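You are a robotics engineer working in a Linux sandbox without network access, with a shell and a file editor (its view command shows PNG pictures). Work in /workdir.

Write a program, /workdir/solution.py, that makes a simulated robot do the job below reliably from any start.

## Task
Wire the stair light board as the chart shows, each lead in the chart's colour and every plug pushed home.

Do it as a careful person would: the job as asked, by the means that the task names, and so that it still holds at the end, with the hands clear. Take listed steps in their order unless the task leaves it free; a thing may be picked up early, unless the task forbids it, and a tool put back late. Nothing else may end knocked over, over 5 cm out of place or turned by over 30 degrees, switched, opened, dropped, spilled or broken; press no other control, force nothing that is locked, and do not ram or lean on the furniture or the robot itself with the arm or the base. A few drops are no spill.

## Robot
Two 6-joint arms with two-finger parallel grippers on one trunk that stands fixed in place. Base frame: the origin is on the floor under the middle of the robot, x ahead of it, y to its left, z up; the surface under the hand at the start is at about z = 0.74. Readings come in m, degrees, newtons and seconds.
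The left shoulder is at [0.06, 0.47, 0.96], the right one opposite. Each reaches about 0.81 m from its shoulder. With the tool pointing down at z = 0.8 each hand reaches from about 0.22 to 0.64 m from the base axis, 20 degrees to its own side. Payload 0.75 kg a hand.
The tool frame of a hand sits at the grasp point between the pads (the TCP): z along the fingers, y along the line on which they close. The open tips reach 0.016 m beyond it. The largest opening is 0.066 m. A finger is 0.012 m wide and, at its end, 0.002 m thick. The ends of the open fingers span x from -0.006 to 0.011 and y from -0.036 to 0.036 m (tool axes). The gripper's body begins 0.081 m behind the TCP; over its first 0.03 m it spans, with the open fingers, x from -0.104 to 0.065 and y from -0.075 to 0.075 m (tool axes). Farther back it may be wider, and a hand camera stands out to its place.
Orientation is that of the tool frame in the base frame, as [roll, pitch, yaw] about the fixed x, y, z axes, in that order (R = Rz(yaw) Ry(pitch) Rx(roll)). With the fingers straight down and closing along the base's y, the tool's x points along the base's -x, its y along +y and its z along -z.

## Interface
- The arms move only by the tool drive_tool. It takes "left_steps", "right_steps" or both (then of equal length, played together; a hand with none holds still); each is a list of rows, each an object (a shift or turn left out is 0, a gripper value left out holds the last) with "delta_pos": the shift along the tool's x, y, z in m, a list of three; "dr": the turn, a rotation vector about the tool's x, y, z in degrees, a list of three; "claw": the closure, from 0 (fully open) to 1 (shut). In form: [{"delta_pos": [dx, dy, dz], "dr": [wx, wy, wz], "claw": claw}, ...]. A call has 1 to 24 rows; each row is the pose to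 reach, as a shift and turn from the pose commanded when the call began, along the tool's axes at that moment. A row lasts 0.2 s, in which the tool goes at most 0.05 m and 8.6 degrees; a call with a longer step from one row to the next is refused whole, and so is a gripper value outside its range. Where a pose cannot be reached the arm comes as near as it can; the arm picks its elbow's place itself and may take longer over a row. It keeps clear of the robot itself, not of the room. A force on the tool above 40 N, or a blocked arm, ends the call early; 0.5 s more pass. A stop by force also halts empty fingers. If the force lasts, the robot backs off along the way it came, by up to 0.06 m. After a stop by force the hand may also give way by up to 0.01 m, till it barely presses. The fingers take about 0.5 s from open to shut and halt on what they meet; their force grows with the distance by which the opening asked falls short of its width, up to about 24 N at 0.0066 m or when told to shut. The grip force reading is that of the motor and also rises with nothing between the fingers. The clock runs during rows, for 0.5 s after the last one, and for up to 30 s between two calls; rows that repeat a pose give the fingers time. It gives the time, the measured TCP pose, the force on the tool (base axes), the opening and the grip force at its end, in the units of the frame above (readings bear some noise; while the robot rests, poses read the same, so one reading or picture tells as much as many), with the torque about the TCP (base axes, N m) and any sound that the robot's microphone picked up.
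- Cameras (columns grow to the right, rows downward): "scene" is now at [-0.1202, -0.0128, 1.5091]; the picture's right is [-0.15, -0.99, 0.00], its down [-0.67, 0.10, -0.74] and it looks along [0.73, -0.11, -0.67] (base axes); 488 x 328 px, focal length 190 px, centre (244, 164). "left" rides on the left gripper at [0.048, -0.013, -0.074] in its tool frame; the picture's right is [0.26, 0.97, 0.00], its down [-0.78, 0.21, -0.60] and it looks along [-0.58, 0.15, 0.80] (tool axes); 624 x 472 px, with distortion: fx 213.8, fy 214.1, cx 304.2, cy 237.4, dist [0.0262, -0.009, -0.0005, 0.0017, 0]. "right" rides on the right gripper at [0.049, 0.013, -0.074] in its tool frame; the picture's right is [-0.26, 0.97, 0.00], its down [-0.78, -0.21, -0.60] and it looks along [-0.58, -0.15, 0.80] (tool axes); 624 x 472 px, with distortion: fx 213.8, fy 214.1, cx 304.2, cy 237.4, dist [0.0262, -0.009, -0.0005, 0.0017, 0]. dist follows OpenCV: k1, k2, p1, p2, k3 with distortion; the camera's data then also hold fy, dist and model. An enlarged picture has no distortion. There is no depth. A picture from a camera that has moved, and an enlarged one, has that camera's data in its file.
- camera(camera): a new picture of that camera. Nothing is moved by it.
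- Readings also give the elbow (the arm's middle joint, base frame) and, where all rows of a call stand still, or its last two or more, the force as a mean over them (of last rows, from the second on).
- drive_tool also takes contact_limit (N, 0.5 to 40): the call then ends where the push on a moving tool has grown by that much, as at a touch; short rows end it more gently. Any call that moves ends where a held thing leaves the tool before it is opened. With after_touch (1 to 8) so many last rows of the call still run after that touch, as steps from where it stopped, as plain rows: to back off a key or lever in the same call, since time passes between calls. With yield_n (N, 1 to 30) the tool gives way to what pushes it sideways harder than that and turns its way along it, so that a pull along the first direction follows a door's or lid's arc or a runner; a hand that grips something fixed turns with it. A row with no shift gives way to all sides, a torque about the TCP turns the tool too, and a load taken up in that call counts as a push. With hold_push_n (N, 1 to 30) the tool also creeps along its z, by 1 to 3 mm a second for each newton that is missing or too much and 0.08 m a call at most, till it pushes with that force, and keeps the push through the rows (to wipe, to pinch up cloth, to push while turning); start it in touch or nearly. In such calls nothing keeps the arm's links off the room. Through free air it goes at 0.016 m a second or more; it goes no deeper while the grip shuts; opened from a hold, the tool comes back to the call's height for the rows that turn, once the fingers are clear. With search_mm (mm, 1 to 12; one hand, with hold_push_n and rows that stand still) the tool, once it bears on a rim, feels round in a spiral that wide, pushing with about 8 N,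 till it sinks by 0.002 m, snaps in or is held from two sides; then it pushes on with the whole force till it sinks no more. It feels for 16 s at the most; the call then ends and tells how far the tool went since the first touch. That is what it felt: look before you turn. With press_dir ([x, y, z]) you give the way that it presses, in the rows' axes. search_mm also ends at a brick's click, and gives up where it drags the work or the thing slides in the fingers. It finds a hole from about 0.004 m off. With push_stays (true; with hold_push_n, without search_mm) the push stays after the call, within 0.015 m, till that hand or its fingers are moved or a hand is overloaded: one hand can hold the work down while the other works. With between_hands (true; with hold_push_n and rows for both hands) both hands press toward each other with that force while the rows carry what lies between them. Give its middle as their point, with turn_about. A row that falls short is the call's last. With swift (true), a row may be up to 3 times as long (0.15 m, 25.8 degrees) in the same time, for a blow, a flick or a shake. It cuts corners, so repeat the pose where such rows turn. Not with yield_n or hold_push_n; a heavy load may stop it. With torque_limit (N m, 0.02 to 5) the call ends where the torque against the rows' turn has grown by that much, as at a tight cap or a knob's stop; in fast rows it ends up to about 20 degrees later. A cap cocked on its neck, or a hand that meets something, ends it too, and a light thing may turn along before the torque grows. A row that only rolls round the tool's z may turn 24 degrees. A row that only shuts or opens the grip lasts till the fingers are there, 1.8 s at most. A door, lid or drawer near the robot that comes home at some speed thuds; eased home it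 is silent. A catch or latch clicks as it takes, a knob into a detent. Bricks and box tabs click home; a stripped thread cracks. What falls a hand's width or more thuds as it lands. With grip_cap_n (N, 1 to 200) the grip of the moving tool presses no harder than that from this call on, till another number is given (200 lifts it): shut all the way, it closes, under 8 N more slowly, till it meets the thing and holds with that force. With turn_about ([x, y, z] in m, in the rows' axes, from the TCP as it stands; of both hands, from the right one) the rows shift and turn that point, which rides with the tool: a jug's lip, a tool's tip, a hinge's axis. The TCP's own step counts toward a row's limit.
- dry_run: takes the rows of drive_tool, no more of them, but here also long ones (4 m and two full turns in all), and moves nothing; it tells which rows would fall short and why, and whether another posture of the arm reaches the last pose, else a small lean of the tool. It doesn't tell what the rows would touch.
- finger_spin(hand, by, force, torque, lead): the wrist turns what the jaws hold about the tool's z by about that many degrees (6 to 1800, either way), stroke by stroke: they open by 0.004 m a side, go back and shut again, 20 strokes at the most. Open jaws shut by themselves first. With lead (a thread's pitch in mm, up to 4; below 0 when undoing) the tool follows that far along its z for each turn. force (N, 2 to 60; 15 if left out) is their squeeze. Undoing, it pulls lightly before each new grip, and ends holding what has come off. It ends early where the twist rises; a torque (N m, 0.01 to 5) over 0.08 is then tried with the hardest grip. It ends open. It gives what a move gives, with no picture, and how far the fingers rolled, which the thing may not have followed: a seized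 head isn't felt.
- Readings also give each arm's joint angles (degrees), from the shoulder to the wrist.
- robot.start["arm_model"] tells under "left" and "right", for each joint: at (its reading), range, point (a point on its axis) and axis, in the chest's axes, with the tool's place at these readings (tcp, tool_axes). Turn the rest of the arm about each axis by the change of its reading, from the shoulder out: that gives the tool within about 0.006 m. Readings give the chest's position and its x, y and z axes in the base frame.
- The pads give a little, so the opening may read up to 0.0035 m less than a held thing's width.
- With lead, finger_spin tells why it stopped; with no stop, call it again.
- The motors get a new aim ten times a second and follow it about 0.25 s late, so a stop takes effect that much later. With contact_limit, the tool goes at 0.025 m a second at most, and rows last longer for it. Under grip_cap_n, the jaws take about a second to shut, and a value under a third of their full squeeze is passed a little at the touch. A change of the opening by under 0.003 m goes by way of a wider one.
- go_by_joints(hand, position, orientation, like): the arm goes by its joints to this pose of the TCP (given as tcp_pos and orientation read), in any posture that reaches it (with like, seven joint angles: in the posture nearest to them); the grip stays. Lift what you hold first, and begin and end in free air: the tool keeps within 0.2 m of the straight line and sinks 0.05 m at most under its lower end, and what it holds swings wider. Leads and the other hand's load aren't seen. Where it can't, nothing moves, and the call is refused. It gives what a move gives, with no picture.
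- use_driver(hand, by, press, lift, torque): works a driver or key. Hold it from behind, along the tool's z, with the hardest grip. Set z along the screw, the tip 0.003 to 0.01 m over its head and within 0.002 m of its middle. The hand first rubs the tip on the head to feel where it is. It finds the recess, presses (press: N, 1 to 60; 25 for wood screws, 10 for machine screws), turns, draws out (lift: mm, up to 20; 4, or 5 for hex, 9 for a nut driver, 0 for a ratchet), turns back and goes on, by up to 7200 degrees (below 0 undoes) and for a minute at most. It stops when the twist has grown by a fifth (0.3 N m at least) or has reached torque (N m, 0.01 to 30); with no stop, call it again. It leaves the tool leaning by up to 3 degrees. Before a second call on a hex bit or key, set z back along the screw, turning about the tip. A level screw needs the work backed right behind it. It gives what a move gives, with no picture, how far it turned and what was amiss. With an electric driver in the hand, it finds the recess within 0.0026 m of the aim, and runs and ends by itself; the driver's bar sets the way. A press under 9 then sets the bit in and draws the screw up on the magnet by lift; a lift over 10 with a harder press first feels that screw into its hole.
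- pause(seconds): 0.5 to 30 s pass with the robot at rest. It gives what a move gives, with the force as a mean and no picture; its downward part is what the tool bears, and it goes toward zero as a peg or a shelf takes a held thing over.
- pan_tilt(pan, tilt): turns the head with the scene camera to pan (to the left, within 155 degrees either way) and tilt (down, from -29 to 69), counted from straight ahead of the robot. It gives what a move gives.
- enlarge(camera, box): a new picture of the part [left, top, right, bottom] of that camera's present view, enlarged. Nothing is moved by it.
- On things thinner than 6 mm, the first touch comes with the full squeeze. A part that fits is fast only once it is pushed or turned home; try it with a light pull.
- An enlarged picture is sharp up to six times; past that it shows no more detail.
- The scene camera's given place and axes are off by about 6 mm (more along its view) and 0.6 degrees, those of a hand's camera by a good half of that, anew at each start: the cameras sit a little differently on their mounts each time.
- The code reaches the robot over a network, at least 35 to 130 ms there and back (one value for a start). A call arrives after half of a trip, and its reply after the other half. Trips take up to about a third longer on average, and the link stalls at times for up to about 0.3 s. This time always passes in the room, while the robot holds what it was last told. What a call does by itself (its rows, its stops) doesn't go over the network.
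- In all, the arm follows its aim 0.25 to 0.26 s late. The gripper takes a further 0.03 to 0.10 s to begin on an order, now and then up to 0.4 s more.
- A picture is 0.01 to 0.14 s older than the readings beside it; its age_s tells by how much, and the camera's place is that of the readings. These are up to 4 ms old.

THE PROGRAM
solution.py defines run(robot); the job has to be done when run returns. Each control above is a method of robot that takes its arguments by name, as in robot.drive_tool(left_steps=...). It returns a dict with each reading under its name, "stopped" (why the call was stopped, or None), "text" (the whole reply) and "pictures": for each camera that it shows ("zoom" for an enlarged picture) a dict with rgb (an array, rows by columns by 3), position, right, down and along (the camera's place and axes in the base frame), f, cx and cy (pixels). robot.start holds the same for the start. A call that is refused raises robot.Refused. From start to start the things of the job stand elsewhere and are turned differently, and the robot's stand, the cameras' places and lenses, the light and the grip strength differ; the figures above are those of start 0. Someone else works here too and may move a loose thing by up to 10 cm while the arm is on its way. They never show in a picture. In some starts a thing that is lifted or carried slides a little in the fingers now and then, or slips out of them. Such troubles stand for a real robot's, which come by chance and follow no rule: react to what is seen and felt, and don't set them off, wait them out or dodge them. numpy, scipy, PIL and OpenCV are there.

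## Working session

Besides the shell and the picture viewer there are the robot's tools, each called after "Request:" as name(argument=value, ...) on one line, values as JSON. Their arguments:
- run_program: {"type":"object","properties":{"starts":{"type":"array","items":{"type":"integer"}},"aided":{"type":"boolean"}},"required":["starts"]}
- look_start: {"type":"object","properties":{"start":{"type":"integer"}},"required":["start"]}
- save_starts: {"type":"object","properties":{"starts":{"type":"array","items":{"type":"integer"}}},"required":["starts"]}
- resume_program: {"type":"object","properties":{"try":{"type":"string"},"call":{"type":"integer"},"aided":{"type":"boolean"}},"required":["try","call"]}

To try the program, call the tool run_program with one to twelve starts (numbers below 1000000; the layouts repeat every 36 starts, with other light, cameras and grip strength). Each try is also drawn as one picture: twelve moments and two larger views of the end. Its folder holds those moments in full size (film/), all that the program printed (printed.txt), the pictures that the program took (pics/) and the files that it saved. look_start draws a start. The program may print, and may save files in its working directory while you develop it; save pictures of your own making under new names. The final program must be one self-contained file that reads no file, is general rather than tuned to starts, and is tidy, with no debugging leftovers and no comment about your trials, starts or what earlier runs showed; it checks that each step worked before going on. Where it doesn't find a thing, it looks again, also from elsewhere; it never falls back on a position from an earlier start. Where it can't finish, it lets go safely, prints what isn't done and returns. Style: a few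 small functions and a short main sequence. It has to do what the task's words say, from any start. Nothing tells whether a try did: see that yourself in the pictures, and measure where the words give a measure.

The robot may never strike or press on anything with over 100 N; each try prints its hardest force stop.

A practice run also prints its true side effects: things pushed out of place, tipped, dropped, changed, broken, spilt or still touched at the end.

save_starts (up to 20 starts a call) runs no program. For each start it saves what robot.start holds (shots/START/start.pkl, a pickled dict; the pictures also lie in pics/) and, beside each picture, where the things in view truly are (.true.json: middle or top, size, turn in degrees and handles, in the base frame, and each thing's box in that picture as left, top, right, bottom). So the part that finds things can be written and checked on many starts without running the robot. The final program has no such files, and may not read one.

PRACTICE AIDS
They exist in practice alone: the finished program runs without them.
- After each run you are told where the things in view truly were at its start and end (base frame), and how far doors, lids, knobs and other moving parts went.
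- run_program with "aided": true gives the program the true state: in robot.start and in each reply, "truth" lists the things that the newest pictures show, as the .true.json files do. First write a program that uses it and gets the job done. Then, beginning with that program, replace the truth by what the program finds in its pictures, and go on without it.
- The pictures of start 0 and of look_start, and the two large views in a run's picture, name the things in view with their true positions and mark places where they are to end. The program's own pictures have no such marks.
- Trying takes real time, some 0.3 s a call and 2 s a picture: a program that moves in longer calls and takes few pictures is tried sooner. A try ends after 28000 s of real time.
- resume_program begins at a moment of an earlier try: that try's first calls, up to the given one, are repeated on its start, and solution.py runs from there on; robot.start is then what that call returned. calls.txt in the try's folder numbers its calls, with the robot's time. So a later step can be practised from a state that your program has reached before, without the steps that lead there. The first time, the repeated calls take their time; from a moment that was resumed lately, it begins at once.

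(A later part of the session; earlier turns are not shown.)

```bash
cd /workdir; cat src/e_plan.py; cat src/z_dev.py
```

```text
# ---------------------------------------------------------------- planning

PAD, GAP = np.array([0.0025, 0, 0.0105]), 0.02
TETHER, LANDINGS = 0.22, (0.095, 0.12, 0.145)
RISKY, HOPELESS = 10, 25

# Where the free plug's pin hangs when a lead is held by its other plug.
HANG_AHEAD, HANG_DROP = 0.05, 0.215

ANY_ANGLE = range(50, 141, 10)


def block(x, y, z, step=0.01):
    """Points on the faces of a box."""
    ticks = [np.linspace(low, high, 2 + int((high - low) / step)) for low, high in (x, y, z)]
    points = np.stack(np.meshgrid(*ticks), -1).reshape(-1, 3)
    return points[np.any((points == points.min(axis=0)) | (points == points.max(axis=0)), axis=1)]


# The right hand with some room round it: fingers, rail, the two cameras and the body.
FINGERS = np.array([[x, side * y, 0.016 - t] for t in np.linspace(0, 0.09, 16) for side in (-1, 1)
                    for x in np.linspace(-0.006 - 0.14 * t, 0.011 + 0.12 * t, 4)
                    for y in (GAP / 2, GAP / 2 + 0.002 + 0.41 * t)])
HAND_POINTS = np.concatenate([
    FINGERS, block((-0.039, 0.039), (-0.079, 0.079), (-0.11, -0.077)),
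    block((0.035, 0.07), (-0.007, 0.033), (-0.1, -0.068)), block((-0.116, -0.03), (-0.029, 0.029), (-0.135, -0.09)),
    block((-0.045, 0.045), (-0.045, 0.045), (-0.245, -0.11), 0.02)])


class Grasp(NamedTuple):
    """How a hand takes a plug: the way that the fingers cross it and their angle to its pin."""
    cost: float
    hand: str
    across: np.ndarray
    angle: float
    q: np.ndarray


class Plan(NamedTuple):
    """A plug, how it is picked up, how it is held in its socket, and where the lead's other plug is laid."""
    cost: float
    plug: Plug = None
    pick: Grasp = None
    socket: str = None
    seat: Grasp = None
    trail: np.ndarray = None


def best(plans):
    return min(plans, key=lambda plan: plan.cost, default=Plan(np.inf))


def crowding(hand, pose, obstacles):
    """The cost of the hand's being at this pose among the things on the table."""
    points = apply(pose @ MIRROR[hand], HAND_POINTS) + 0.0015 * UP
    hard, soft, cables = (np.maximum(height_at(heights, points) - points[:, 2], 0) for heights in obstacles)
    return HOPELESS * (hard.max() > 0) + 200 * hard.max() + norm(soft) / 0.05 + min(norm(cables) / 0.015, 12)


def grasp_pose(scene, plug, across, angle):
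    """The tool's pose on a plug, a little behind its middle, and how far the floor keeps the pads off its axis."""
    across = unit(across - (across @ plug.way) * plug.way)
    z = np.cos(angle) * plug.way + np.sin(angle) * across
    x = np.sin(angle) * plug.way - np.cos(angle) * across
    axes = np.array([x, np.cross(z, x), z]).T
    pose = frame(plug.middle - 0.005 * plug.way - axes @ PAD, axes)
    floor = min(scene.floor(plug.middle), plug.middle[2] - RADIUS)
    lift = max(0, floor + 0.0005 - apply(pose, FINGERS)[:, 2].min()) / max(0.5, -across[2])
    return shifted(pose, -lift * across), lift


def grasps(scene, hand, plug, obstacles, choices):
    """Those of the choices, each a cost, a way across and an angle, that the hand can take."""
    found, sunk = [], max(0, scene.floor(plug.middle) + RADIUS - plug.middle[2]) * UP
    for cost, across, angle in choices:
        pose, lift = grasp_pose(scene, plug, across, angle)
        q = inverse(hand, pose)
        if leeway(q) > 4 and lift < 0.0055:
            cost += crowding(hand, shifted(pose, sunk), obstacles) + (lift / 0.0035) ** 4
            cost += (8 / leeway(q)) ** 2 + np.exp(-(q[4] / 0.15) ** 2)
            cost += sum(2 * np.exp(-norm(q - failed) ** 2 / 0.1) for by, failed in scene.setbacks if by == hand)
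            found += [Grasp(cost, hand, across, angle, q)] * bool(cost < HOPELESS)
    return found


def upright_grasps(scene, hand, plug, obstacles):
    """The grasps with which a hand can push on a standing plug; best along the arm, where it is stiff."""
    return grasps(scene, hand, plug, obstacles, [
        ((swing / 35) ** 2 + ((angle - 40) / 25) ** 2,
         level(bearing(hand, plug.middle) + np.radians(swing)), np.radians(angle))
        for swing in range(-75, 76, 15) for angle in range(30, 56, 5)])


def picks(scene, hand, plug, obstacles, angles=range(60, 111, 10)):
    """The grasps with which a hand can take a plug that lies, or one that stands in a socket."""
    if stands(plug):
        return upright_grasps(scene, hand, plug, obstacles)
    down = unit(plug.way[2] * plug.way - UP)
    return grasps(scene, hand, plug, obstacles, [
        ((roll / 16) ** 2, turn(np.radians(roll) * plug.way) @ down, np.radians(angle))
        for roll in (0, -8, 8, -16, 16) for angle in angles])


def heading(grasp):
    """The azimuth in which the cable leaves the hand, counted on through the turns of the wrist."""
    q = grasp.q
    rough = MIRROR[grasp.hand][1, 1] * (q[0] - q[5] - q[3] * np.cos(q[4]))
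    return rough + wrapped(azimuth_of(forward(grasp.hand, q)[:3, 1]) - np.pi / 2 - rough)


def pair_up(scene, plug, picks, socket, seats, anchor=None):
    """The pick and the seat that go best together: with little to tip, and no cable wound round the hand."""
    if not picks or not seats:
        return Plan(np.inf)
    tipping = np.abs(np.subtract.outer([g.angle for g in picks], [g.angle for g in seats]))
    costs = np.add.outer([g.cost for g in picks], [g.cost for g in seats])
    costs += (tipping / np.radians(30)) ** 2 + HOPELESS * (tipping > np.radians(51))
    if anchor:
        before, after = (azimuth_of(scene.socket(anchor) - end) for end in (plug.middle, scene.socket(socket)))
        first, last = (np.array([heading(g) for g in group]) for group in (picks, seats))
        wound = np.subtract.outer(wrapped(before - first) + first + wrapped(after - before), last)
        costs += np.minimum((wound / 2.2) ** 4, 8)
    i, j = np.unravel_index(costs.argmin(), costs.shape)
    return Plan(costs[i, j], plug, picks[i], socket, seats[j])


def openings(scene, sockets, also=()):
    """For each hand and each of the sockets, the grasps with which it could push a plug in there."""
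    plugs = {socket: scene.seated(socket) for socket in sockets}
    return [(hand, socket, upright_grasps(scene, hand, plug, scene.obstacles(plug, also)))
            for hand in HANDS for socket, plug in plugs.items()]


def plan_into(scene, plug, openings, obstacles, anchor=None):
    """How a plug best goes through one of the openings."""
    options = {hand: picks(scene, hand, plug, obstacles) for hand in {hand for hand, _, seats in openings if seats}}
    return best(pair_up(scene, plug, options[hand], socket, seats, anchor) for hand, socket, seats in openings if seats)


def lying_at(scene, point, way):
    return Plug(np.r_[point[:2], scene.floor(point) + RADIUS], way)


def roughness(scene, plug, obstacles):
    """The cost of what stands or falls away round a place where a plug is to lie."""
    axes = np.array([plug.way, np.cross(UP, plug.way), UP])
    around = plug.middle + block((-0.03, 0.03), (-0.02, 0.02), (0, 0), 0.005) @ axes
    heights = np.maximum(height_at(obstacles.hard, around), height_at(obstacles.cables, around))
    steps = np.abs(heights - (plug.middle[2] - RADIUS))
    return np.mean(np.minimum(steps / 0.001, 15)) + HOPELESS * (plug.middle[0] < scene.near_edge())


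def entanglement(scene, plug):
    """The cost of laying a plug down on or near the leads that lie on the table."""
    leads = [other.middle - back * other.way for _, other in scene.loose for back in (0, 0.04, 0.08, 0.12)]
    return max((6 * np.exp(-(norm(point - plug.middle) / 0.045) ** 2) for point in leads), default=0)


def trails(scene, socket, other):
    """The cost of each way in which a lead may trail from its first socket, wherever about there its plug lands."""
    onward, ways = openings(scene, [other], [socket]), [level(np.radians(angle)) for angle in range(0, 360, 20)]
    others = np.maximum(scene.obstacles(scene.seated(socket)).soft, scene.cables)
    costs = np.zeros((len(ways), len(LANDINGS)))
    for (i, way), (j, distance) in itertools.product(enumerate(ways), enumerate(LANDINGS)):
        plug = lying_at(scene, scene.socket(socket) + distance * way, way)
        obstacles = scene.obstacles(plug, [socket])
        crossed = height_at(others, scene.socket(socket) + np.outer(np.linspace(0.02, distance + 0.05, 40), way))
        costs[i, j] = (roughness(scene, plug, obstacles) + entanglement(scene, plug)
                       + 200 * np.mean(np.maximum(crossed - BOARD_Z - 0.015, 0)))
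        if costs[i, j] < HOPELESS:
            costs[i, j] += plan_into(scene, plug, onward, obstacles, socket).cost
    costs = np.minimum(costs, HOPELESS) @ [0.25, 0.45, 0.3]
    return list(zip((costs + (np.roll(costs, 1) + np.roll(costs, -1)) / 2) / 4, ways))


def touch_down(scene, socket, seat, trail):
    """Where the pads are when the hanging plug of a lead that is to trail this way touches down."""
    landing = scene.socket(socket) + 0.145 * trail
    return np.r_[landing[:2], scene.floor(landing) + HANG_DROP] - HANG_AHEAD * seat.across


def plan_first(scene, wire, plugs):
    """How a lead with these plugs best goes into one of the wire's sockets, its other plug being laid down handy."""
    after = scene.without(plugs)
    options = {socket: trails(after, socket, other) for socket, other in itertools.permutations(wire.ends)}
    middle = np.mean([SOCKETS[end] for end in wire.ends], axis=0)

    def trail_for(socket, seat):
        def strain(way):
            reach = norm(touch_down(scene, socket, seat, way) - shoulder(seat.hand))
            return (angle_between(way, seat.across) / 2) ** 6 + (max(0, reach - 0.68) / 0.025) ** 2

        return min(((cost + strain(way), way) for cost, way in options[socket]), key=lambda option: option[0])

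    def rated(socket, seat):
        far_hand = MIRROR[seat.hand][1, 1] * middle[0] < -0.005
        # A loop that is begun at its outer end gets a twist that topples it toward the stand.
        topples = abs(SOCKETS[socket][0]) > abs(middle[0]) and apply(scene.board, middle)[0] < STAND_EDGE + 0.09
        return seat._replace(cost=seat.cost + trail_for(socket, seat)[0] + 3 * far_hand + 7 * topples)

    choices = [(hand, socket, [rated(socket, seat) for seat in seats])
               for hand, socket, seats in openings(after, wire.ends)]
    plan = best(plan_into(scene, plug, choices, scene.obstacles(plug)) for plug in plugs)
    return plan._replace(trail=trail_for(plan.socket, plan.seat)[1]) if plan.seat else plan


def side_by_side(plug, other):
    return norm(other.middle - plug.middle) < 0.06


def leads_of(plugs):
    """The plugs in groups: those that lie side by side belong to one lead."""
    groups = {tuple(side_by_side(plug, other) for other in plugs) for plug in plugs}
    return [list(itertools.compress(plugs, group)) for group in groups]


def plan_any(scene, plugs):
    """The easiest way to get hold of one of these plugs."""
    return best(Plan(grasp.cost, plug, grasp) for plug in plugs for hand in HANDS
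                for grasp in picks(scene, hand, plug, scene.obstacles(plug), ANY_ANGLE))


def plan_rest(scene, arm, wire):
    """Where the held plug is best laid down, its cable toward its other end, to be taken up again for the wire."""
    anchor = scene.anchor(wire)
    centre = scene.socket(anchor) if anchor else apply(arm.pose(), PAD)
    onward = openings(scene, [end for end in wire.ends if end != anchor])
    held = angle_between(arm.held.way, UP)
    angles = [angle for angle in ANY_ANGLE if -6 < angle - np.degrees(held) < 45]
    plans = []
    for distance, way in itertools.product(LANDINGS, map(level, np.radians(range(0, 360, 20)))):
        plug = lying_at(scene, centre + distance * way, way)
        obstacles = scene.obstacles(plug)
        options = picks(scene, arm.hand, plug, obstacles, angles)
        if options:
            cost = roughness(scene, plug, obstacles)
            cost += min(plan_into(scene, plug, onward, obstacles, anchor).cost, HOPELESS)
            plans += [Plan(cost + grasp.cost + 4 * (grasp.angle - held) ** 2 + norm(grasp.q - arm.joints()),
                           plug, grasp) for grasp in options]
    return best(plans)

# ---------------------------------------------------------------- DEV ONLY
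import pickle, time, base64, zlib, traceback
np.set_printoptions(precision=4, suppress=True, linewidth=220)
LOG, NOTES, VIEWS, SNAPS, WALL = [], [], [], {}, []
def note(*a): NOTES.append(f'[{len(LOG)}] ' + ' '.join(map(str, a)))
def mm(v): return np.round(1000 * np.asarray(v), 1)
def told(h): return '%s th %.0f piv %s' % (mm(h.middle), np.degrees(np.arctan2(h.way[0], h.way[2])), mm([(h.middle - PAD) @ h.way, np.cross(h.way, h.middle - PAD)[1]]))
def told_plan(sc, p):
    if not p.pick: return 'NONE'
    s = '%.1f %s %s th%.0f g%.0f (%.1f)' % (p.cost, p.pick.hand, p.plug.middle.round(3), np.degrees(p.pick.angle), np.degrees(np.arccos(min(1, -p.pick.across[2]))), p.pick.cost)
    if p.seat: s += ' -> %s b%.0f sw%.0f (%.1f)' % (p.socket, np.degrees(p.seat.angle), np.degrees(wrapped(azimuth_of(p.seat.across) - bearing(p.seat.hand, sc.socket(p.socket)))), p.seat.cost)
    return s + ('' if p.trail is None else ' L%s' % (apply(inv(sc.board), sc.socket(p.socket) + 0.115 * p.trail)[:2] * 1000).round())
def truth_gap(rig, plug):
    T = [t for t in rig.readings.get('truth') or [] if 'plug' in t['name']]
    if not T: return ''
    c = plug.middle + 0.0025 * plug.way
    t = min(T, key=lambda t: norm(t['centre'] - c))
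    return 'TRUE d%s z%.3f tilt %s/%.0f' % (mm(c - t['centre']).round(), t['centre'][2], t['tilt'], np.degrees(angle_between(plug.way, -UP)))
def hang(arm, scene, plan):
    out = []
    for k in range(1):
        pad = apply(arm.pose(), PAD); B = np.array([plan.seat.across, np.cross(UP, plan.seat.across), UP])
        out.append([mm(B @ (t['centre'] - pad)).round() for t in arm.rig.readings.get('truth') or [] if 'plug' in t['name'] and t['centre'][2] > 0.83 and norm(t['centre'] - pad) > 0.04])
    mate = sorted(scene.lying([c for c, p in scene.loose if norm(p.middle - plan.plug.middle) < 0.03][0]), key=lambda p: norm(p.middle - plan.plug.middle))[:2][-1] if not stands(plan.plug) else plan.plug
    return out, 'mate side', mm(np.cross(plan.plug.way, mate.middle - plan.plug.middle)[2]), 'trail', np.degrees(wrapped(azimuth_of(plan.trail) - azimuth_of(plan.seat.across))).round()
def tell_loop(arm, place):
    arm.other.look(place + [0.04, 0, 0.02], 0.1)
    T = [t for t in arm.rig.readings.get('truth') or [] if 'lead' in t['name'] and t['centre'][2] > 0.79 and t['centre'][0] < 0.33 and abs(t['centre'][1] - place[1]) < 0.05]
    return arm.reading('force'), [(t['name'], np.round(t['centre'], 3), np.min(t['corners'], 0), np.max(t['corners'], 0)) for t in T]
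def head_test(arm, colour, view, hole, points, attempts):
    tool = arm.pose_in(view); side = arm.rig.overview(points, 0.012); beside, rim = fit_socket(side, hole, 0.007)
    sights = [sight_of_held(each, colour, tool) for each in (view, side.at(shifted(side.pose, hole - beside)))]
    held, shares = fit_held(sights, tool, attempts[0], 0.1)
    return ' '.join(map(str, (told(held), np.round(shares, 2), round(rim, 2), mm(hole - beside))))
_call = Rig.call
def _logged(self, name, **k):
    t = time.time(); r = _call(self, name, **k); WALL.append((t, time.time()))
    LOG.append((name, k, {a: b for a, b in r.items() if a not in ('pictures',)}, {h: a.command.copy() for h, a in getattr(self, 'arms', {}).items()}))
    if r.get('stopped'): note('STOPPED', r['stopped'][:200])
    if r.get('heard'): note('HEARD', r['heard'])
    return r
Rig.call = _logged
_vinit = View.__init__
def _vlog(self, picture, pose):
    _vinit(self, picture, pose); self.n = len(LOG); VIEWS.append(self)
View.__init__ = _vlog
def plain(x):
    if isinstance(x, tuple): return (type(x).__name__, [plain(y) for y in x])
    if isinstance(x, list): return [plain(y) for y in x]
    if isinstance(x, dict): return {(tuple(k) if isinstance(k, tuple) else k): plain(v) for k, v in x.items()}
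    return x
def rich(x):
    if isinstance(x, tuple): return tuple(map(rich, x[1])) if x[0] == 'tuple' else globals()[x[0]](*map(rich, x[1]))
    if isinstance(x, list): return [rich(y) for y in x]
    if isinstance(x, dict): return {k: rich(v) for k, v in x.items()}
    return x
def snap(rig, scene):
    if SNAPS: dump()
    if sum('TROUBLE' in n for n in NOTES) >= MAXTROUBLE or len(LOG) > MAXCALLS: raise SystemError('dev limit')
    state = dict(mount=rig.scene_mount, lenses={c: {k: (v if k != 'rgb' else v.shape) for k, v in p.items()} for c, p in rig.lenses.items()},
                 arms={h: {k: v for k, v in a.__dict__.items() if k != 'rig'} for h, a in rig.arms.items()}, scene=scene.__dict__)
    SNAPS[len(LOG)] = pickle.dumps(plain(state)); note('snap', len(scene.loose), 'loose', len(scene.standing), 'standing', len(scene.home), 'home', 't', rig.readings['time_s'])
def unsnap(robot, data):
    state = rich(pickle.loads(data))
    rig = Rig.__new__(Rig); rig.robot = robot; rig.readings = dict(robot.start); rig.scene_mount = state['mount']; rig.snapped = False
    rig.lenses = {c: dict(p, rgb=np.zeros(p['rgb'], np.uint8)) for c, p in state['lenses'].items()}
    rig.arms = {}
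    for h, d in state['arms'].items():
        a = rig.arms[h] = Arm.__new__(Arm); a.__dict__.update(d); a.rig = rig
    scene = Scene.__new__(Scene); scene.__dict__.update(state['scene'])
    return rig, scene
def dump():
    pickle.dump(WALL, open('wall.pkl', 'wb')); pickle.dump(LOG, open('log.pkl', 'wb')); pickle.dump(SNAPS, open('snaps.pkl', 'wb')); open('notes.txt', 'w').write('\n'.join(NOTES) + '\n')
    pickle.dump([(v.n, cv2.imencode('.jpg', v.rgb, [cv2.IMWRITE_JPEG_QUALITY, 96, cv2.IMWRITE_JPEG_SAMPLING_FACTOR, cv2.IMWRITE_JPEG_SAMPLING_FACTOR_444])[1], v.pose, v.f, v.centre) for v in VIEWS], open('views.pkl', 'wb'))
_run = run
def run(robot):
    t = time.time()
    try: _run(robot)
    except Exception: note('CRASH', traceback.format_exc()); print(traceback.format_exc()[-400:])
    finally: dump(); print(sum('TROUBLE' in n for n in NOTES), 'troubles', len(LOG), 'calls', round(time.time() - t), 's')
```

```bash
cd /workdir; cat src/b_vision.py; cat src/c_arm.py | head -150
```

```text
# ---------------------------------------------------------------- pictures

class View:
    """A picture without distortion and the pose of the camera that took it."""

    def __init__(self, picture, pose):
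        self.rgb, self.pose = picture['rgb'], pose
        self.f, self.centre = picture['f'], np.array([picture['cx'], picture['cy']]) - 0.5

    def at(self, pose):
        """The same picture with the camera's pose put right."""
        view = copy.copy(self)
        view.pose = pose
        return view

    def project(self, points):
        local = apply(inv(self.pose), points)
        return self.f * local[..., :2] / np.maximum(local[..., 2:], 1e-4) + self.centre

    def ray(self, pixels):
        flat = (pixels - self.centre) / self.f
        return np.concatenate([flat, np.ones_like(flat[..., :1])], -1) @ self.pose[:3, :3].T

    def on_level(self, pixels, z):
        ray = self.ray(pixels)
        return self.pose[:3, 3] + ray * (z - self.pose[2, 3]) / ray[..., 2:]

    def pixel_size(self, point):
        return apply(inv(self.pose), point)[2] / self.f

    def shows(self, pixels):
        return np.all((pixels > 1) & (pixels < np.array(self.rgb.shape[1::-1]) - 2), axis=-1)

    def sample(self, pixels, image=None):
        pixels = np.clip(pixels, -9, 9999).astype(np.float32)
        return cv2.remap(self.rgb if image is None else image, pixels, None, cv2.INTER_LINEAR)

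    def flatten(self, plane, half, step):
        """The picture laid onto the x-y plane of a frame, and the place of each pixel in it."""
        x, y = np.meshgrid(np.arange(-half[0], half[0], step), np.arange(-half[1], half[1], step))
        places = np.dstack([x, y, np.zeros_like(x)])
        return self.sample(self.project(apply(plane, places))), places


def camera_pose(picture):
    axes = np.array([picture['right'], picture['down'], picture['along']]).T
    return frame(picture['position'], turn(turn_of(axes)))


def disc(diameter):
    size = max(1, int(diameter) | 1)
    return cv2.getStructuringElement(cv2.MORPH_ELLIPSE, (size, size))


def colour_mask(rgb, colour):
    r, g, b = np.moveaxis(rgb.astype(np.float32), -1, 0)
    if colour == 'red':
        mask = (r > 1.5 * np.maximum(g, b) + 15) & (g < 1.6 * b + 20)
    elif colour == 'yellow':
        mask = (np.minimum(r, g) > 1.55 * b + 15) & (g > 0.6 * r) & (r > 0.85 * g)
    else:
        mask = (b > 1.3 * g + 6) & (b > 1.6 * r + 25)
    return mask.astype(np.uint8)


def colour_strength(rgb, colour):
    weights = {'red': (1, -0.5, -0.5), 'yellow': (0.5, 0.5, -1), 'blue': (-1, 0, 1)}[colour]
    return rgb.astype(np.float32) @ np.array(weights, np.float32)


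def tends_to(rgb, colour):
    """Where this one of the leads' colours is the nearest."""
    strengths = [colour_strength(rgb, other) / np.sqrt(2 if other == 'blue' else 1.5) for other in COLOURS]
    return np.argmax(strengths, axis=0) == COLOURS.index(colour)


def cable_mask(view, colour, near, margin):
    """What has a lead's colour, thin lines that blend with their ground included, with a margin."""
    size = view.pixel_size(near)
    ridges = cv2.morphologyEx(colour_strength(view.rgb, colour), cv2.MORPH_TOPHAT, disc(0.008 / size)) > 30
    return cv2.dilate(colour_mask(view.rgb, colour) | (ridges & tends_to(view.rgb, colour)), disc(2 * margin / size))


def cable_voxels(views, colour, points, margin):
    """Which of a grid of points have a lead's colour in all the views."""
    return np.all([view.sample(view.project(points).reshape(len(points), -1, 2),
                               cable_mask(view, colour, points.mean(axis=(0, 1, 2)), margin))
                   for view in views], axis=0).reshape(points.shape[:3])


def find_edges(view, image, pixels, normals, reach, inside=None):
    """Where the image falls off most steeply along each normal, and how steeply."""
    steps = np.arange(-reach - 2, reach + 2.01, 0.5)
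    line = pixels[:, None] + steps[None, :, None] * normals[:, None]
    profile = view.sample(line, image)
    fall = cv2.GaussianBlur(profile[:, :-2] - profile[:, 2:], (5, 1), 1.0)
    score = fall * np.exp(-0.5 * (steps[1:-1] / (reach + 1)) ** 2)
    if inside is not None:
        score = score * (view.sample(line - 2.5 * normals[:, None], inside)[:, 1:-1] > 0.5)
    best = 1 + np.argmax(score[:, 1:-1], axis=1)
    rows = np.arange(len(best))
    a, b, c = fall[rows, best - 1], fall[rows, best], fall[rows, best + 1]
    offset = steps[best + 1] + 0.5 * np.clip(0.5 * (a - c) / np.minimum(a - 2 * b + c, -1e-3), -1, 1)
    found = pixels + offset[:, None] * normals
    return found, np.where(view.shows(found) & (score[rows, best] > 0), b, 0)


# ---------------------------------------------------------------- finding the board

def dark_discs(view, plane, half, step=0.0007):
    """The middles, in the plane's frame, of dark round spots about the size of a socket."""
    flat, places = view.flatten(plane, half, step)
    grey = flat.max(axis=2)
    white = cv2.morphologyEx(grey, cv2.MORPH_CLOSE, np.ones((int(0.03 / step),) * 2))
    dark = ((grey < 0.6 * white) & (white > 70)).astype(np.uint8)
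    dark = cv2.morphologyEx(dark, cv2.MORPH_OPEN, disc(0.003 / step))
    spots = []
    for outline in cv2.findContours(dark, cv2.RETR_EXTERNAL, cv2.CHAIN_APPROX_NONE)[0]:
        area = cv2.contourArea(outline)
        if 0.55 < area * step ** 2 / (np.pi * DISC_RADIUS ** 2) < 1.6:
            middle, (short, long), _ = cv2.fitEllipse(outline)
            if short > 0.68 * long and abs(area / (np.pi / 4 * short * long) - 1) < 0.035:
                spots.append(places[0, 0] + step * np.array([*middle, 0]))
    return np.array(spots).reshape(-1, 3)


def vivid(rgb):
    return (np.ptp(rgb, axis=-1) > 0.42 * rgb.max(axis=-1)).astype(np.uint8)


def coloured_dots(view, plane, half, step=0.0007):
    """The middles, in the plane's frame, of the dots with which the chart draws its plugs."""
    flat, places = view.flatten(plane, half, step)
    depth = step * cv2.distanceTransform(vivid(flat), cv2.DIST_L2, 5)
    peaks = (depth > 0.0052) & (depth > cv2.dilate(depth, disc(0.016 / step)) - 0.001)
    count, labels, _, middles = cv2.connectedComponentsWithStats(peaks.astype(np.uint8))
    return np.array([places[0, 0] + step * np.array([*middles[n], 0]) for n in range(1, count)
                     if depth[labels == n].max() < 0.0105]).reshape(-1, 3)


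def match_sockets(spots, yaws, farthest):
    """The turn and shift of the socket pattern that fits the spots best."""
    best, most = np.eye(4), 0
    for yaw in np.radians(yaws):
        pattern = SOCKET_POINTS @ about(2, yaw).T
        shifts = (spots[:, None] - pattern).reshape(-1, 3)
        gaps = norm(spots[None, :, None] - pattern[None, None] - shifts[:, None, None], axis=-1)
        scores = np.exp(-(gaps.min(axis=2) / 0.012) ** 2).sum(axis=1) - norm(shifts, axis=1)
        scores[norm(shifts, axis=1) > farthest] = 0
        if scores.size and scores.max() > most:
            best, most = frame(shifts[scores.argmax()], about(2, yaw)), scores.max()
    return best


def sight_sockets(view, plane, find_spots, farthest, yaws=(-5, 0, 5)):
    """The pose of the socket pattern as this picture shows it, the sockets seen and their pixels; or None."""
    plane = plane @ match_sockets(find_spots(view, plane, BOARD_HALF + farthest), yaws, farthest)
    for gate in (0.018, 0.008, 0.003):
        spots = find_spots(view, plane, BOARD_HALF + 0.01, 0.0005)
        gaps = norm(spots[:, None] - SOCKET_POINTS, axis=-1)
        near = gaps.min(axis=1) < gate
        if near.sum() < 5:
            return None
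        points = SOCKET_POINTS[gaps.argmin(axis=1)[near]]
        pixels = view.project(apply(plane, spots[near]))

        def misfit(six):
            return np.r_[(view.project(apply(plane @ nudge(six), points)) - pixels).ravel(), six[3:]]

        fit = least_squares(misfit, np.zeros(6), loss='soft_l1')
        plane = plane @ nudge(fit.x)
    return (plane, points, pixels) if np.abs(fit.fun).max() < 1.5 else None


# ---------------------------------------------------------------- finding plugs

class Plug(NamedTuple):
    """The middle of a plug's body and the way that its pin points."""
    middle: np.ndarray
    way: np.ndarray

    @property
    def tip(self):
        return self.middle + (BODY / 2 + PIN) * self.way

    def moved(self, pose):
        return Plug(apply(pose, self.middle), pose[:3, :3] @ self.way)

    def changed(self, five):
        return Plug(self.middle + five[:3], unit(self.way + five[3:] @ square_to(self.way)))


def stands(plug):
    return plug.way[2] < -0.93


def silhouette(view, plug):
    """Points on the outline of a plug, from its middle, and their outward normals in the picture."""
    side = unit(np.cross(plug.way, view.pose[:3, 3] - plug.middle))
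    angles = np.linspace(0, 2 * np.pi, 60, endpoint=False)
    ring = np.outer(np.cos(angles), side) + np.outer(np.sin(angles), np.cross(plug.way, side))
    corners = np.concatenate([along * plug.way + radius * ring for along, radius in BODY_PROFILE])
    hull = cv2.convexHull(view.project(plug.middle + corners).astype(np.float32), returnPoints=False)[:, 0]
    corners = corners[np.r_[hull, hull[0]]]
    sides = np.diff(view.project(plug.middle + corners), axis=0)
    lengths = norm(sides, axis=1) * np.where(np.abs(np.diff(corners @ plug.way)) > BODY / 2, 0.4, 1)
    stations = np.interp((np.arange(100) + 0.5) / 100 * lengths.sum(), np.r_[0, np.cumsum(lengths)],
                         np.arange(len(corners)))
    index = stations.astype(int)
    points = corners[index] + (stations - index)[:, None] * np.diff(corners, axis=0)[index]
    bare = np.abs(points @ side) > np.where(points @ plug.way > 0, 0.0024, 0.0042)
    points, tangents = points[bare], sides[index[bare]]
    for sign in (-1, 1):
        sleeve = np.linspace(-0.0185 * plug.way + sign * 0.0035 * side, -0.0245 * plug.way + sign * 0.00265 * side, 8)
        points = np.r_[points, sleeve]
        tangents = np.r_[tangents, np.gradient(view.project(plug.middle + sleeve), axis=0)]
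    normals = unit(tangents)[:, ::-1] * [1, -1]
    outward = view.project(plug.middle + points) - view.project(plug.middle)
    return points, normals * np.sign(np.sum(normals * outward, axis=1))[:, None]


class Sight(NamedTuple):
    """A view of a thing: an image that falls off at its outline, where its inside may be, and that outline."""
    view: View
    image: np.ndarray
    inside: np.ndarray
    outline: Callable

    def edges(self, thing, slack):
        """A measure of how far the thing, moved a little, is from the edges near it; and how many were sought."""
        points, normals = self.outline(thing)
        if len(points) < 5:
            return lambda new: np.zeros(0), 0
        reach = slack / self.view.pixel_size(thing.middle)
        found, fall = find_edges(self.view, self.image, self.view.project(thing.middle + points), normals,
                                 max(1.5, reach), self.inside)

        def gaps(new):
            moved = new.middle + points + np.cross(np.cross(thing.way, new.way), points)
            return np.sum((self.view.project(moved) - found) * normals, axis=1)[fall > 3] / max(0.4, 0.2 * reach)

        return gaps, len(points)


def fit_outline(sights, guess, prior, slack):
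    """Fit a round thing's outline to the sights; also gives the share of it that fits in each."""
    thing = guess
    for part in (1, 0.7, 0.4, 0.2, 0.1, 0.05):
        edges = [sight.edges(thing, part * slack) for sight in sights]

        def misfit(five):
            new = thing.changed(five)
            gaps = np.concatenate([measure(new) for measure, _ in edges])
            return np.r_[np.sign(gaps) * np.sqrt(np.log1p(gaps ** 2)), prior(new), five * [30, 30, 30, 1, 1]]

        thing = thing.changed(least_squares(misfit, np.zeros(5), x_scale=[1e-3] * 3 + [0.05] * 2, max_nfev=12).x)
    return thing, [np.sum(np.abs(measure(thing)) < 2.47) / max(sought, 30) for measure, sought in edges]


def sight_of_plug(view, colour):
    def outline(plug):
        points, normals = silhouette(view, plug)
        return points - 0.45 * view.pixel_size(plug.middle) * normals @ view.pose[:3, :2].T, normals

    return Sight(view, colour_strength(view.rgb, colour), np.float32(colour_mask(view.rgb, colour)), outline)


def sight_of_held(view, colour, tool):
    """The sight of a plug in a hand at this pose, allowing for what the fingers hide and shade."""
    def outline(plug):
        points, normals = silhouette(view, plug)
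        local, eye = apply(inv(tool), plug.middle + points), apply(inv(tool), view.pose[:3, 3])
        x, y, z = np.linspace(local, local + 0.05 * unit(eye - local), 20).T
        hidden = np.any((np.abs(y) > 0.0056) & (np.abs(y) < 0.016 - 0.41 * z) & (z < 0.017)
                        & (np.abs(x - 0.0025) < 0.0113 - 0.13 * z), axis=1)
        return points[~hidden], normals[~hidden]

    image = np.minimum(colour_strength(view.rgb, colour) * 180 / (view.rgb.max(axis=2) + np.float32(30)), 90)
    return Sight(view, image, np.float32(image > 25), outline)


def fit_plug(view, colour, guess, prior):
    plug, (share,) = fit_outline([sight_of_plug(view, colour)], guess, prior, 0.004)
    return plug, share


def fit_socket(view, guess, slack=0.005):
    """The middle of the socket's dark disc near the guess, and the share of its rim that was seen."""
    ring = DISC_RADIUS * np.array([level(angle) for angle in np.linspace(0, 2 * np.pi, 60, endpoint=False)])

    def outline(socket):
        pixels = view.project(socket.middle + ring)
        normals = unit(np.roll(pixels, 1, axis=0) - np.roll(pixels, -1, axis=0))[:, ::-1] * [1, -1]
        return ring, normals * np.sign(np.sum(normals * (pixels - pixels.mean(axis=0)), axis=1))[:, None]

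    grey = view.rgb.max(axis=2).astype(np.float32)
    white = np.percentile(view.sample(view.project(guess + 2 * ring)[None], grey), 70)
    sight = Sight(view, -np.minimum(grey, white), np.float32(grey < 0.5 * white), outline)
    socket, (share,) = fit_outline([sight], Plug(guess, UP),
                                   lambda fit: [(fit.middle[2] - guess[2]) / 0.0005, *fit.way[:2] * 500], slack)
    return socket.middle, share

# ---------------------------------------------------------------- the arms

class Rig:
    """The robot with its latest readings."""

    def __init__(self, robot):
        self.robot, self.readings = robot, dict(robot.start)
        self.lenses = dict(robot.start['pictures'])
        self.arms = {hand: Arm(self, hand) for hand in HANDS}
        self.scene_mount = np.eye(4)
        self.snapped = False

    def call(self, name, **arguments):
        try:
            reply = getattr(self.robot, name)(**arguments)
        except self.robot.Refused as refusal:
            raise Trouble(f'{name} was refused: {refusal}') from None
        self.readings.update(reply)
        self.snapped |= 'snap' in str(reply.get('heard'))
        return reply

    def enlarge(self, camera, pose, points, margin):
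        """An enlarged picture round some points, for a camera that is about at this pose."""
        lens = self.lenses[camera]
        size = np.array(lens['rgb'].shape[1::-1])
        local = apply(inv(pose), np.atleast_2d(points))
        depth = np.maximum(local[:, 2:], 0.03)
        pixels = lens['f'] * local[:, :2] / depth + [lens['cx'], lens['cy']]
        low, high = (pixels - lens['f'] * margin / depth).min(0), (pixels + lens['f'] * margin / depth).max(0)
        low, high = np.clip(low, 0, size), np.clip(high, 0, size)
        half = size / 2 * np.clip(((high - low) / size).max(), 1 / 6, 1)
        middle = np.clip((low + high) / 2, half, size - half)
        box = np.round(np.r_[middle - half, middle + half]).astype(int).tolist()
        return self.call('enlarge', camera=camera, box=box)['pictures']['zoom']

    def overview(self, points, margin):
        picture = self.enlarge('scene', camera_pose(self.lenses['scene']) @ self.scene_mount, points, margin)
        return View(picture, camera_pose(picture) @ self.scene_mount)


class Arm:
    """One arm. Poses are true ones: the readings put right by the joint offsets and the camera's seat."""

    # How far a joint gives for each newton metre.
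    GIVE = np.radians(0.21)

    def __init__(self, rig, hand):
        self.rig, self.hand = rig, hand
        self.offsets, self.mount = np.zeros(6), np.eye(4)
        self.camera = inv(self.read_pose()) @ camera_pose(rig.lenses[hand])
        self.command = self.read_joints()
        self.held, self.freshly_held = None, False

    @property
    def other(self):
        return next(arm for arm in self.rig.arms.values() if arm is not self)

    def reading(self, name):
        return self.rig.readings[f'{self.hand}_{name}']

    def read_pose(self):
        return frame(self.reading('tcp_pos'),
                     Rotation.from_euler('xyz', self.reading('orientation'), degrees=True).as_matrix())

    def read_joints(self):
        return np.radians(np.delete(self.reading('joint angles'), 2))

    def joints(self):
        return self.read_joints() + self.offsets

    def lag(self, q, rising):
        """How far the joints stay above their command, from weight and friction, as their angles rise or fall."""
        reach = norm((forward(self.hand, q)[:3, 3] - shoulder(self.hand))[:2])
        return np.radians(np.where(rising, [-0.12, 0.45, -0.08, 0, 0, 0], [0.12, 0.1 + 3.1 * reach, 0.48, 0, 0, 0]))

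    def correction(self, q, offsets):
        return forward(self.hand, q + offsets) @ inv(forward(self.hand, q))

    def pose(self):
        return self.correction(self.read_joints(), self.offsets) @ self.read_pose()

    def look(self, points, margin):
        time.sleep(0.3)  # A picture is a little older than the readings beside it, so the arm has to be at rest.
        picture = self.rig.enlarge(self.hand, self.pose() @ self.camera @ self.mount, points, margin)
        return View(picture, self.correction(self.read_joints(), self.offsets) @ camera_pose(picture) @ self.mount)

    def pose_in(self, view):
        return view.pose @ inv(self.camera @ self.mount)

    def move(self, name, command, **arguments):
        """Make a call that moves the arm to this command."""
        reply = self.rig.call(name, **arguments)
        self.command = command
        if reply['stopped'] or 'out of reach' in reply['text']:
            self.command = self.read_joints()
            raise Trouble(reply['stopped'] or f'the {self.hand} hand fell short of its aim')

    def swing(self, q):
        """Go through free air by the joints, the way being left to the robot."""
        aim = forward(self.hand, q - self.offsets)
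        self.move('go_by_joints', q - self.offsets, hand=self.hand, position=aim[:3, 3].tolist(),
                  orientation=Rotation.from_matrix(aim[:3, :3]).as_euler('xyz', degrees=True).tolist(),
                  like=np.insert(np.degrees(q - self.offsets), 2, 0).tolist())

    def drive(self, commands, pace):
        """Pass through these joint commands, by at most `pace` metres a row."""
        rows = [self.command]
        for command in commands:
            change = command - rows[-1]
            poses = [forward(self.hand, rows[-1] + part * change) for part in np.linspace(0, 1, 9)]
            steps = [inv(a) @ b for a, b in zip(poses, poses[1:])]
            count = 8 * max(max(norm(s[:3, 3]) / pace, norm(turn_of(s[:3, :3])) / 0.13) for s in steps)
            rows += list(np.linspace(rows[-1], command, int(count) + 2)[1:])
        for first in range(1, len(rows), 24):
            start = inv(forward(self.hand, self.command))
            steps = [start @ forward(self.hand, row) for row in rows[first:first + 24]]
            self.move('drive_tool', rows[first + len(steps) - 1], **{f'{self.hand}_steps': [
                {'delta_pos': s[:3, 3].tolist(), 'dr': np.degrees(turn_of(s[:3, :3])).tolist()} for s in steps]})

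    def travel(self, path, pace=0.035):
        """Pass through these joint angles, the joints' lag allowed for."""
        changes = np.diff([self.joints(), *path], axis=0)
        self.drive([q - self.offsets - self.lag(q, change > 0) for q, change in zip(path, changes)], pace)

    def steer(self, axes, point, place, touching=False):
        """One correcting step for a point of the tool; in touch, the arm is left to rise by itself."""
        change = joint_step(self.hand, self.joints(), self.pose(), axes, point, place)
        slack = self.read_joints() - self.command - self.lag(self.joints(), change > 0)
        taken_up = np.array([1, change[1] > 0 or not touching, 1, 0, 0, 0]) * (np.abs(change) > 0.0008)
        self.drive([self.command + change + slack * taken_up * (slack * change > 0)], 0.012)

    def bear(self, axes, point, place, force):
        """Step toward a place and bear straight down with this force there, or pull straight up."""
        q = self.joints()
        change = joint_step(self.hand, q, self.pose(), axes, point, place)
        heights = np.array([apply(forward(self.hand, q + 1e-5 * step), point)[2] for step in np.eye(6)])
        levers = (heights - apply(forward(self.hand, q), point)[2]) / 1e-5
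        self.drive([self.read_joints() + change - self.lag(q, change > 0) - force * levers * self.GIVE], 0.025)

    def settle(self, axes, point, place, across, upward):
        """Steer till the point is within these distances of its place, but no lower once something bears the hand."""
        for _ in range(4):
            here = apply(self.pose(), point)
            if self.reading('force')[2] > 16:
                place = np.r_[place[:2], max(place[2], here[2])]
            if norm((here - place) / [across, across, upward]) > 1:
                self.steer(axes, point, place)

    def relax(self):
```

```bash
cd /workdir; sed -n 150,260p src/c_arm.py; cat seg.py; cat t53.py; grep -n -E "TROUBLE|PLAN|PRESS|LAY|FETCH|LANDED|snap " runs/041_start320/notes.txt | cut -c1-170
```

```text
    def relax(self):
        """Take back a push."""
        q = self.read_joints()
        self.drive([q - (self.lag(q, True) + self.lag(q, False)) / 2], 0.02)

    def grip(self, width, force=200):
        self.rig.call('drive_tool', **{f'{self.hand}_steps': [{'claw': 1 - width / 0.066}]}, grip_cap_n=force)


def hand_pose(position, azimuth, lean):
    """The hand leaning so that its fingers point toward the azimuth, the camera on the underside.

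    With a lean below zero they point the other way and the camera is on top.
    """
    return frame(position, about(2, azimuth) @ about(1, np.pi - lean))


def shoulder(hand):
    return apply(MIRROR[hand], SHOULDER)


def bearing(hand, point):
    return azimuth_of(point - shoulder(hand))


# Out of the way and out of the overview, with the hand's camera on the board.
PARKED = inverse('right', hand_pose([0.3, -0.43, 1.1], 1.1, 0.85))


# ---------------------------------------------------------------- calibration

def flat_on_table(plane, view, z):
    """The level pose at this height that looks, in the picture, like the given one."""
    origin, along = view.on_level(view.project(apply(plane, np.array([[0, 0, 0], [0.1, 0, 0]]))), z)
    return frame(origin, about(2, azimuth_of(along - origin)))


def find_board(rig):
    for tilt in (50, 42, 58):
        rig.call('pan_tilt', pan=0, tilt=tilt)
        rig.lenses['scene'] = rig.call('camera', camera='scene')['pictures']['scene']
        middle = frame([0.45, 0, BOARD_Z], about(2, -np.pi / 2))
        view = rig.overview(middle[:3, 3], 0.24)
        sight = sight_sockets(view, middle, dark_discs, 0.3, range(-40, 41, 3))
        if sight and len(sight[1]) >= 9:
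            return flat_on_table(sight[0], view, BOARD_Z)
    raise Trouble('the board was not found')


def survey_poses(arm, board):
    """Poses of many kinds from which the hand's camera sees the board's sockets."""
    middle = board[:3, 3]
    side = 1 if arm.hand == 'left' else -1
    for swing, lean, roll in ((0, 15, 0), (35, 35, 0), (-35, 30, -60), (0, 30, -150), (0, 10, -90),
                              (0, 10, 80), (10, 35, 140), (0, -10, 0)):
        pose = hand_pose([0, 0, 0], bearing(arm.hand, middle) + side * np.radians(swing), np.radians(lean))
        pose = pose @ nudge([0, 0, 0, 0, 0, side * np.radians(roll)])
        sight = pose[:3, :3] @ unit(np.array([-0.2, 0, 1]))
        eye = middle + sight * 0.19 / sight[2]
        for back in np.arange(0, 0.2, 0.02):
            pose[:3, 3] = eye - pose[:3, :3] @ arm.camera[:3, 3] - back * level(bearing(arm.hand, middle))
            q = inverse(arm.hand, pose)
            if leeway(q) > 3 and abs(q[4]) > 0.3 and pose[0, 3] < middle[0] + 0.06:
                yield q
                break


def calibrate(rig, board):
    """Fit the joint offsets, the cameras' seats and the board's place to pictures of the sockets."""
    shots = []
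    for arm in rig.arms.values():
        for q in (*survey_poses(arm, board), PARKED):
            with suppress(Trouble):
                arm.swing(q)
            shots.append((arm, arm.read_joints(), arm.look(apply(board, SOCKET_POINTS), 0.035)))
    shots.append((None, None, rig.overview(apply(board, SOCKET_POINTS), 0.03)))
    per_arm = [0.035] * 6 + [0.004] * 3 + [0.006] * 3
    spread = np.array([0.03, 0.03, 0.001, 0.05] + [0.007] * 3 + [0.012] * 3 + per_arm * 2)

    def unpack(x):
        x = x * spread
        return (board @ nudge([*x[:3], 0, 0, x[3]]), nudge(x[4:10]),
                {hand: (part[:6], nudge(part[6:])) for hand, part in zip(HANDS, (x[10:22], x[22:]))})

    def views(x):
        _, scene_mount, parts = unpack(x)
        return [view.at(arm.correction(q, parts[arm.hand][0]) @ view.pose @ parts[arm.hand][1] if arm
                        else view.pose @ scene_mount) for arm, q, view in shots]

    def misfit(x):
        place = unpack(x)[0]
        return np.concatenate([0.5 * x] + [(view.project(apply(place, sight[1])) - sight[2]).ravel() * (1 if arm else 3)
                                           for (arm, *_), view, sight in zip(shots, views(x), sights) if sight])

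    x = np.zeros(len(spread))
    for farthest in (0.06, 0.03):
        sights = [sight_sockets(view, unpack(x)[0], dark_discs, farthest) for view in views(x)]
        x = least_squares(misfit, x, loss='soft_l1').x
    seen_by = [arm for (arm, *_), sight in zip(shots, sights) if sight]
    if None not in seen_by or any(seen_by.count(arm) < 4 for arm in rig.arms.values()):
        raise Trouble('too few pictures showed the sockets')
    place, rig.scene_mount, parts = unpack(x)
    for hand, arm in rig.arms.items():
        arm.offsets, arm.mount = parts[hand]
    note('calibrated', len(seen_by), len(shots), np.std(misfit(x)[len(spread):]), place[:3, 3], np.degrees(np.arctan2(place[1, 0], place[0, 0])), {h: (np.degrees(a.offsets).round(2), (1000 * a.mount[:3, 3]).round(1)) for h, a in rig.arms.items()})
    return place
import sys,re,glob
d=glob.glob('/workdir/runs/'+sys.argv[1]+'*')[0]
for r in sys.argv[2:]:
    a,b=map(int,r.split('-')); print('--',r)
    for l in open(d+'/notes.txt'):
        m=re.match(r'\[(\d+)\]',l)
        if m and a<=int(m[1])<=b: print(l.rstrip().replace('array(','').replace('np.float64','')[:190])
exec(open('dev.py').read())
import re
ims=[]
for a in sys.argv[1:]:
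    tag,ns=a.split(':'); d,L,S,V=loadrun(tag); N=open(d+'/notes.txt').read()
    for n in map(int,ns.split(',')):
        st,sc=state(S,n); v=V[n-1]; h,T=tool_of(st,L,v)
        m=re.search(r'\[%d\] held \[(.*?)\] th (\S+)'%n,N); th=np.radians(float(m[2]))
        p=Plug(np.array(m[1].split(),float)/1000,np.array([np.sin(th),0,np.cos(th)])).moved(T)
        im=draw(v,[p]); c=(2*v.project(p.middle+0.008*p.way)).astype(int); im=im[max(0,c[1]-330):c[1]+400,max(0,c[0]-230):c[0]+230]
        ims.append(label(im,tag[4:]+' %d'%n))
sheet(ims,'v/a.png',4,460)
3:[51] snap 12 loose 0 standing 0 home t 64.6
4:[51] PLAN 2.1 right [ 0.289 -0.261  0.746] th70 g0 (0.3) -> upstairs 1 b55 sw0 (1.5) L[-41.  34.]
29:[93] snap 11 loose 1 standing 1 home t 125.3
30:[93] LANDED (array([-42. ,  -3.1,   6. ]), np.float64(138.1), np.float64(-98.0))
31:[93] PLAN 1.4 left [0.369 0.064 0.781] th80 g0 (0.2) -> downstairs 1 b55 sw0 (0.4)
55:[131] snap 10 loose 2 standing 2 home t 164.6
56:[131] PLAN 3.5 right [ 0.34  -0.363  0.746] th70 g0 (0.3) -> lamp N b35 sw15 (1.8) L[ -5. -31.]
59:[137] TROUBLE the blue plug is not where it was seen
61:[145] snap 10 loose 2 standing 2 home t 184.5
62:[145] PLAN 3.5 right [ 0.365 -0.413  0.746] th70 g0 (0.4) -> lamp N b35 sw15 (1.8) L[ -5. -31.]
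65:[151] TROUBLE the blue plug is not where it was seen
67:[159] snap 10 loose 2 standing 2 home t 208.7
68:[159] PLAN 4.8 right [ 0.318 -0.378  0.746] th90 g0 (0.1) -> lamp N b55 sw45 (3.3) L[ -5. -31.]
72:[169] TROUBLE the blue plug is not where it was seen
74:[177] snap 10 loose 2 standing 2 home t 258.7
75:[177] PLAN 3.5 right [ 0.297 -0.321  0.746] th70 g0 (0.3) -> lamp N b35 sw15 (1.8) L[ -5. -31.]
101:[220] snap 9 loose 3 standing 3 home t 315.4
102:[220] LANDED (array([-28.7,   5. ,   6. ]), np.float64(154.8), np.float64(105.0))
103:[220] PLAN 1.9 left [0.377 0.05  0.781] th70 g0 (0.5) -> supply N b50 sw-30 (0.9)
128:[261] snap 8 loose 4 standing 4 home t 360.1
129:[261] PLAN 3.4 left [0.326 0.412 0.746] th70 g0 (0.3) -> supply L b50 sw-30 (2.6) L[17. 20.]
159:[314] snap 6 loose 6 standing 4 home t 431.9
160:[314] PRESS 1.0 left [0.285 0.117 0.79 ] th30 g90 (1.0)
162:[317] TROUBLE the red plug was not made out in its socket
164:[325] snap 6 loose 6 standing 4 home t 445.1
165:[325] PRESS 1.1 left [0.285 0.117 0.79 ] th35 g90 (1.1)
167:[328] TROUBLE the red plug was not made out in its socket
169:[336] snap 6 loose 6 standing 4 home t 457.3
170:[336] PRESS 1.2 left [0.285 0.117 0.79 ] th40 g90 (1.2)
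172:[340] TROUBLE the red plug was not made out in its socket
174:[348] snap 6 loose 6 standing 4 home t 475.9
175:[348] PRESS 1.5 right [0.285 0.117 0.79 ] th30 g90 (1.5)
177:[352] TROUBLE the red plug was not made out in its socket
179:[360] snap 6 loose 6 standing 4 home t 492.6
180:[360] PRESS 1.8 left [0.285 0.117 0.79 ] th35 g90 (1.8)
182:[364] TROUBLE the red plug was not made out in its socket
184:[372] snap 6 loose 6 standing 4 home t 511.2
185:[372] PRESS 1.9 left [0.285 0.117 0.79 ] th45 g90 (1.9)
187:[375] TROUBLE the red plug was not made out in its socket
200:    if sum('TROUBLE' in n for n in NOTES) >= MAXTROUBLE or len(LOG) > MAXCALLS: raise SystemError('dev limit')
```

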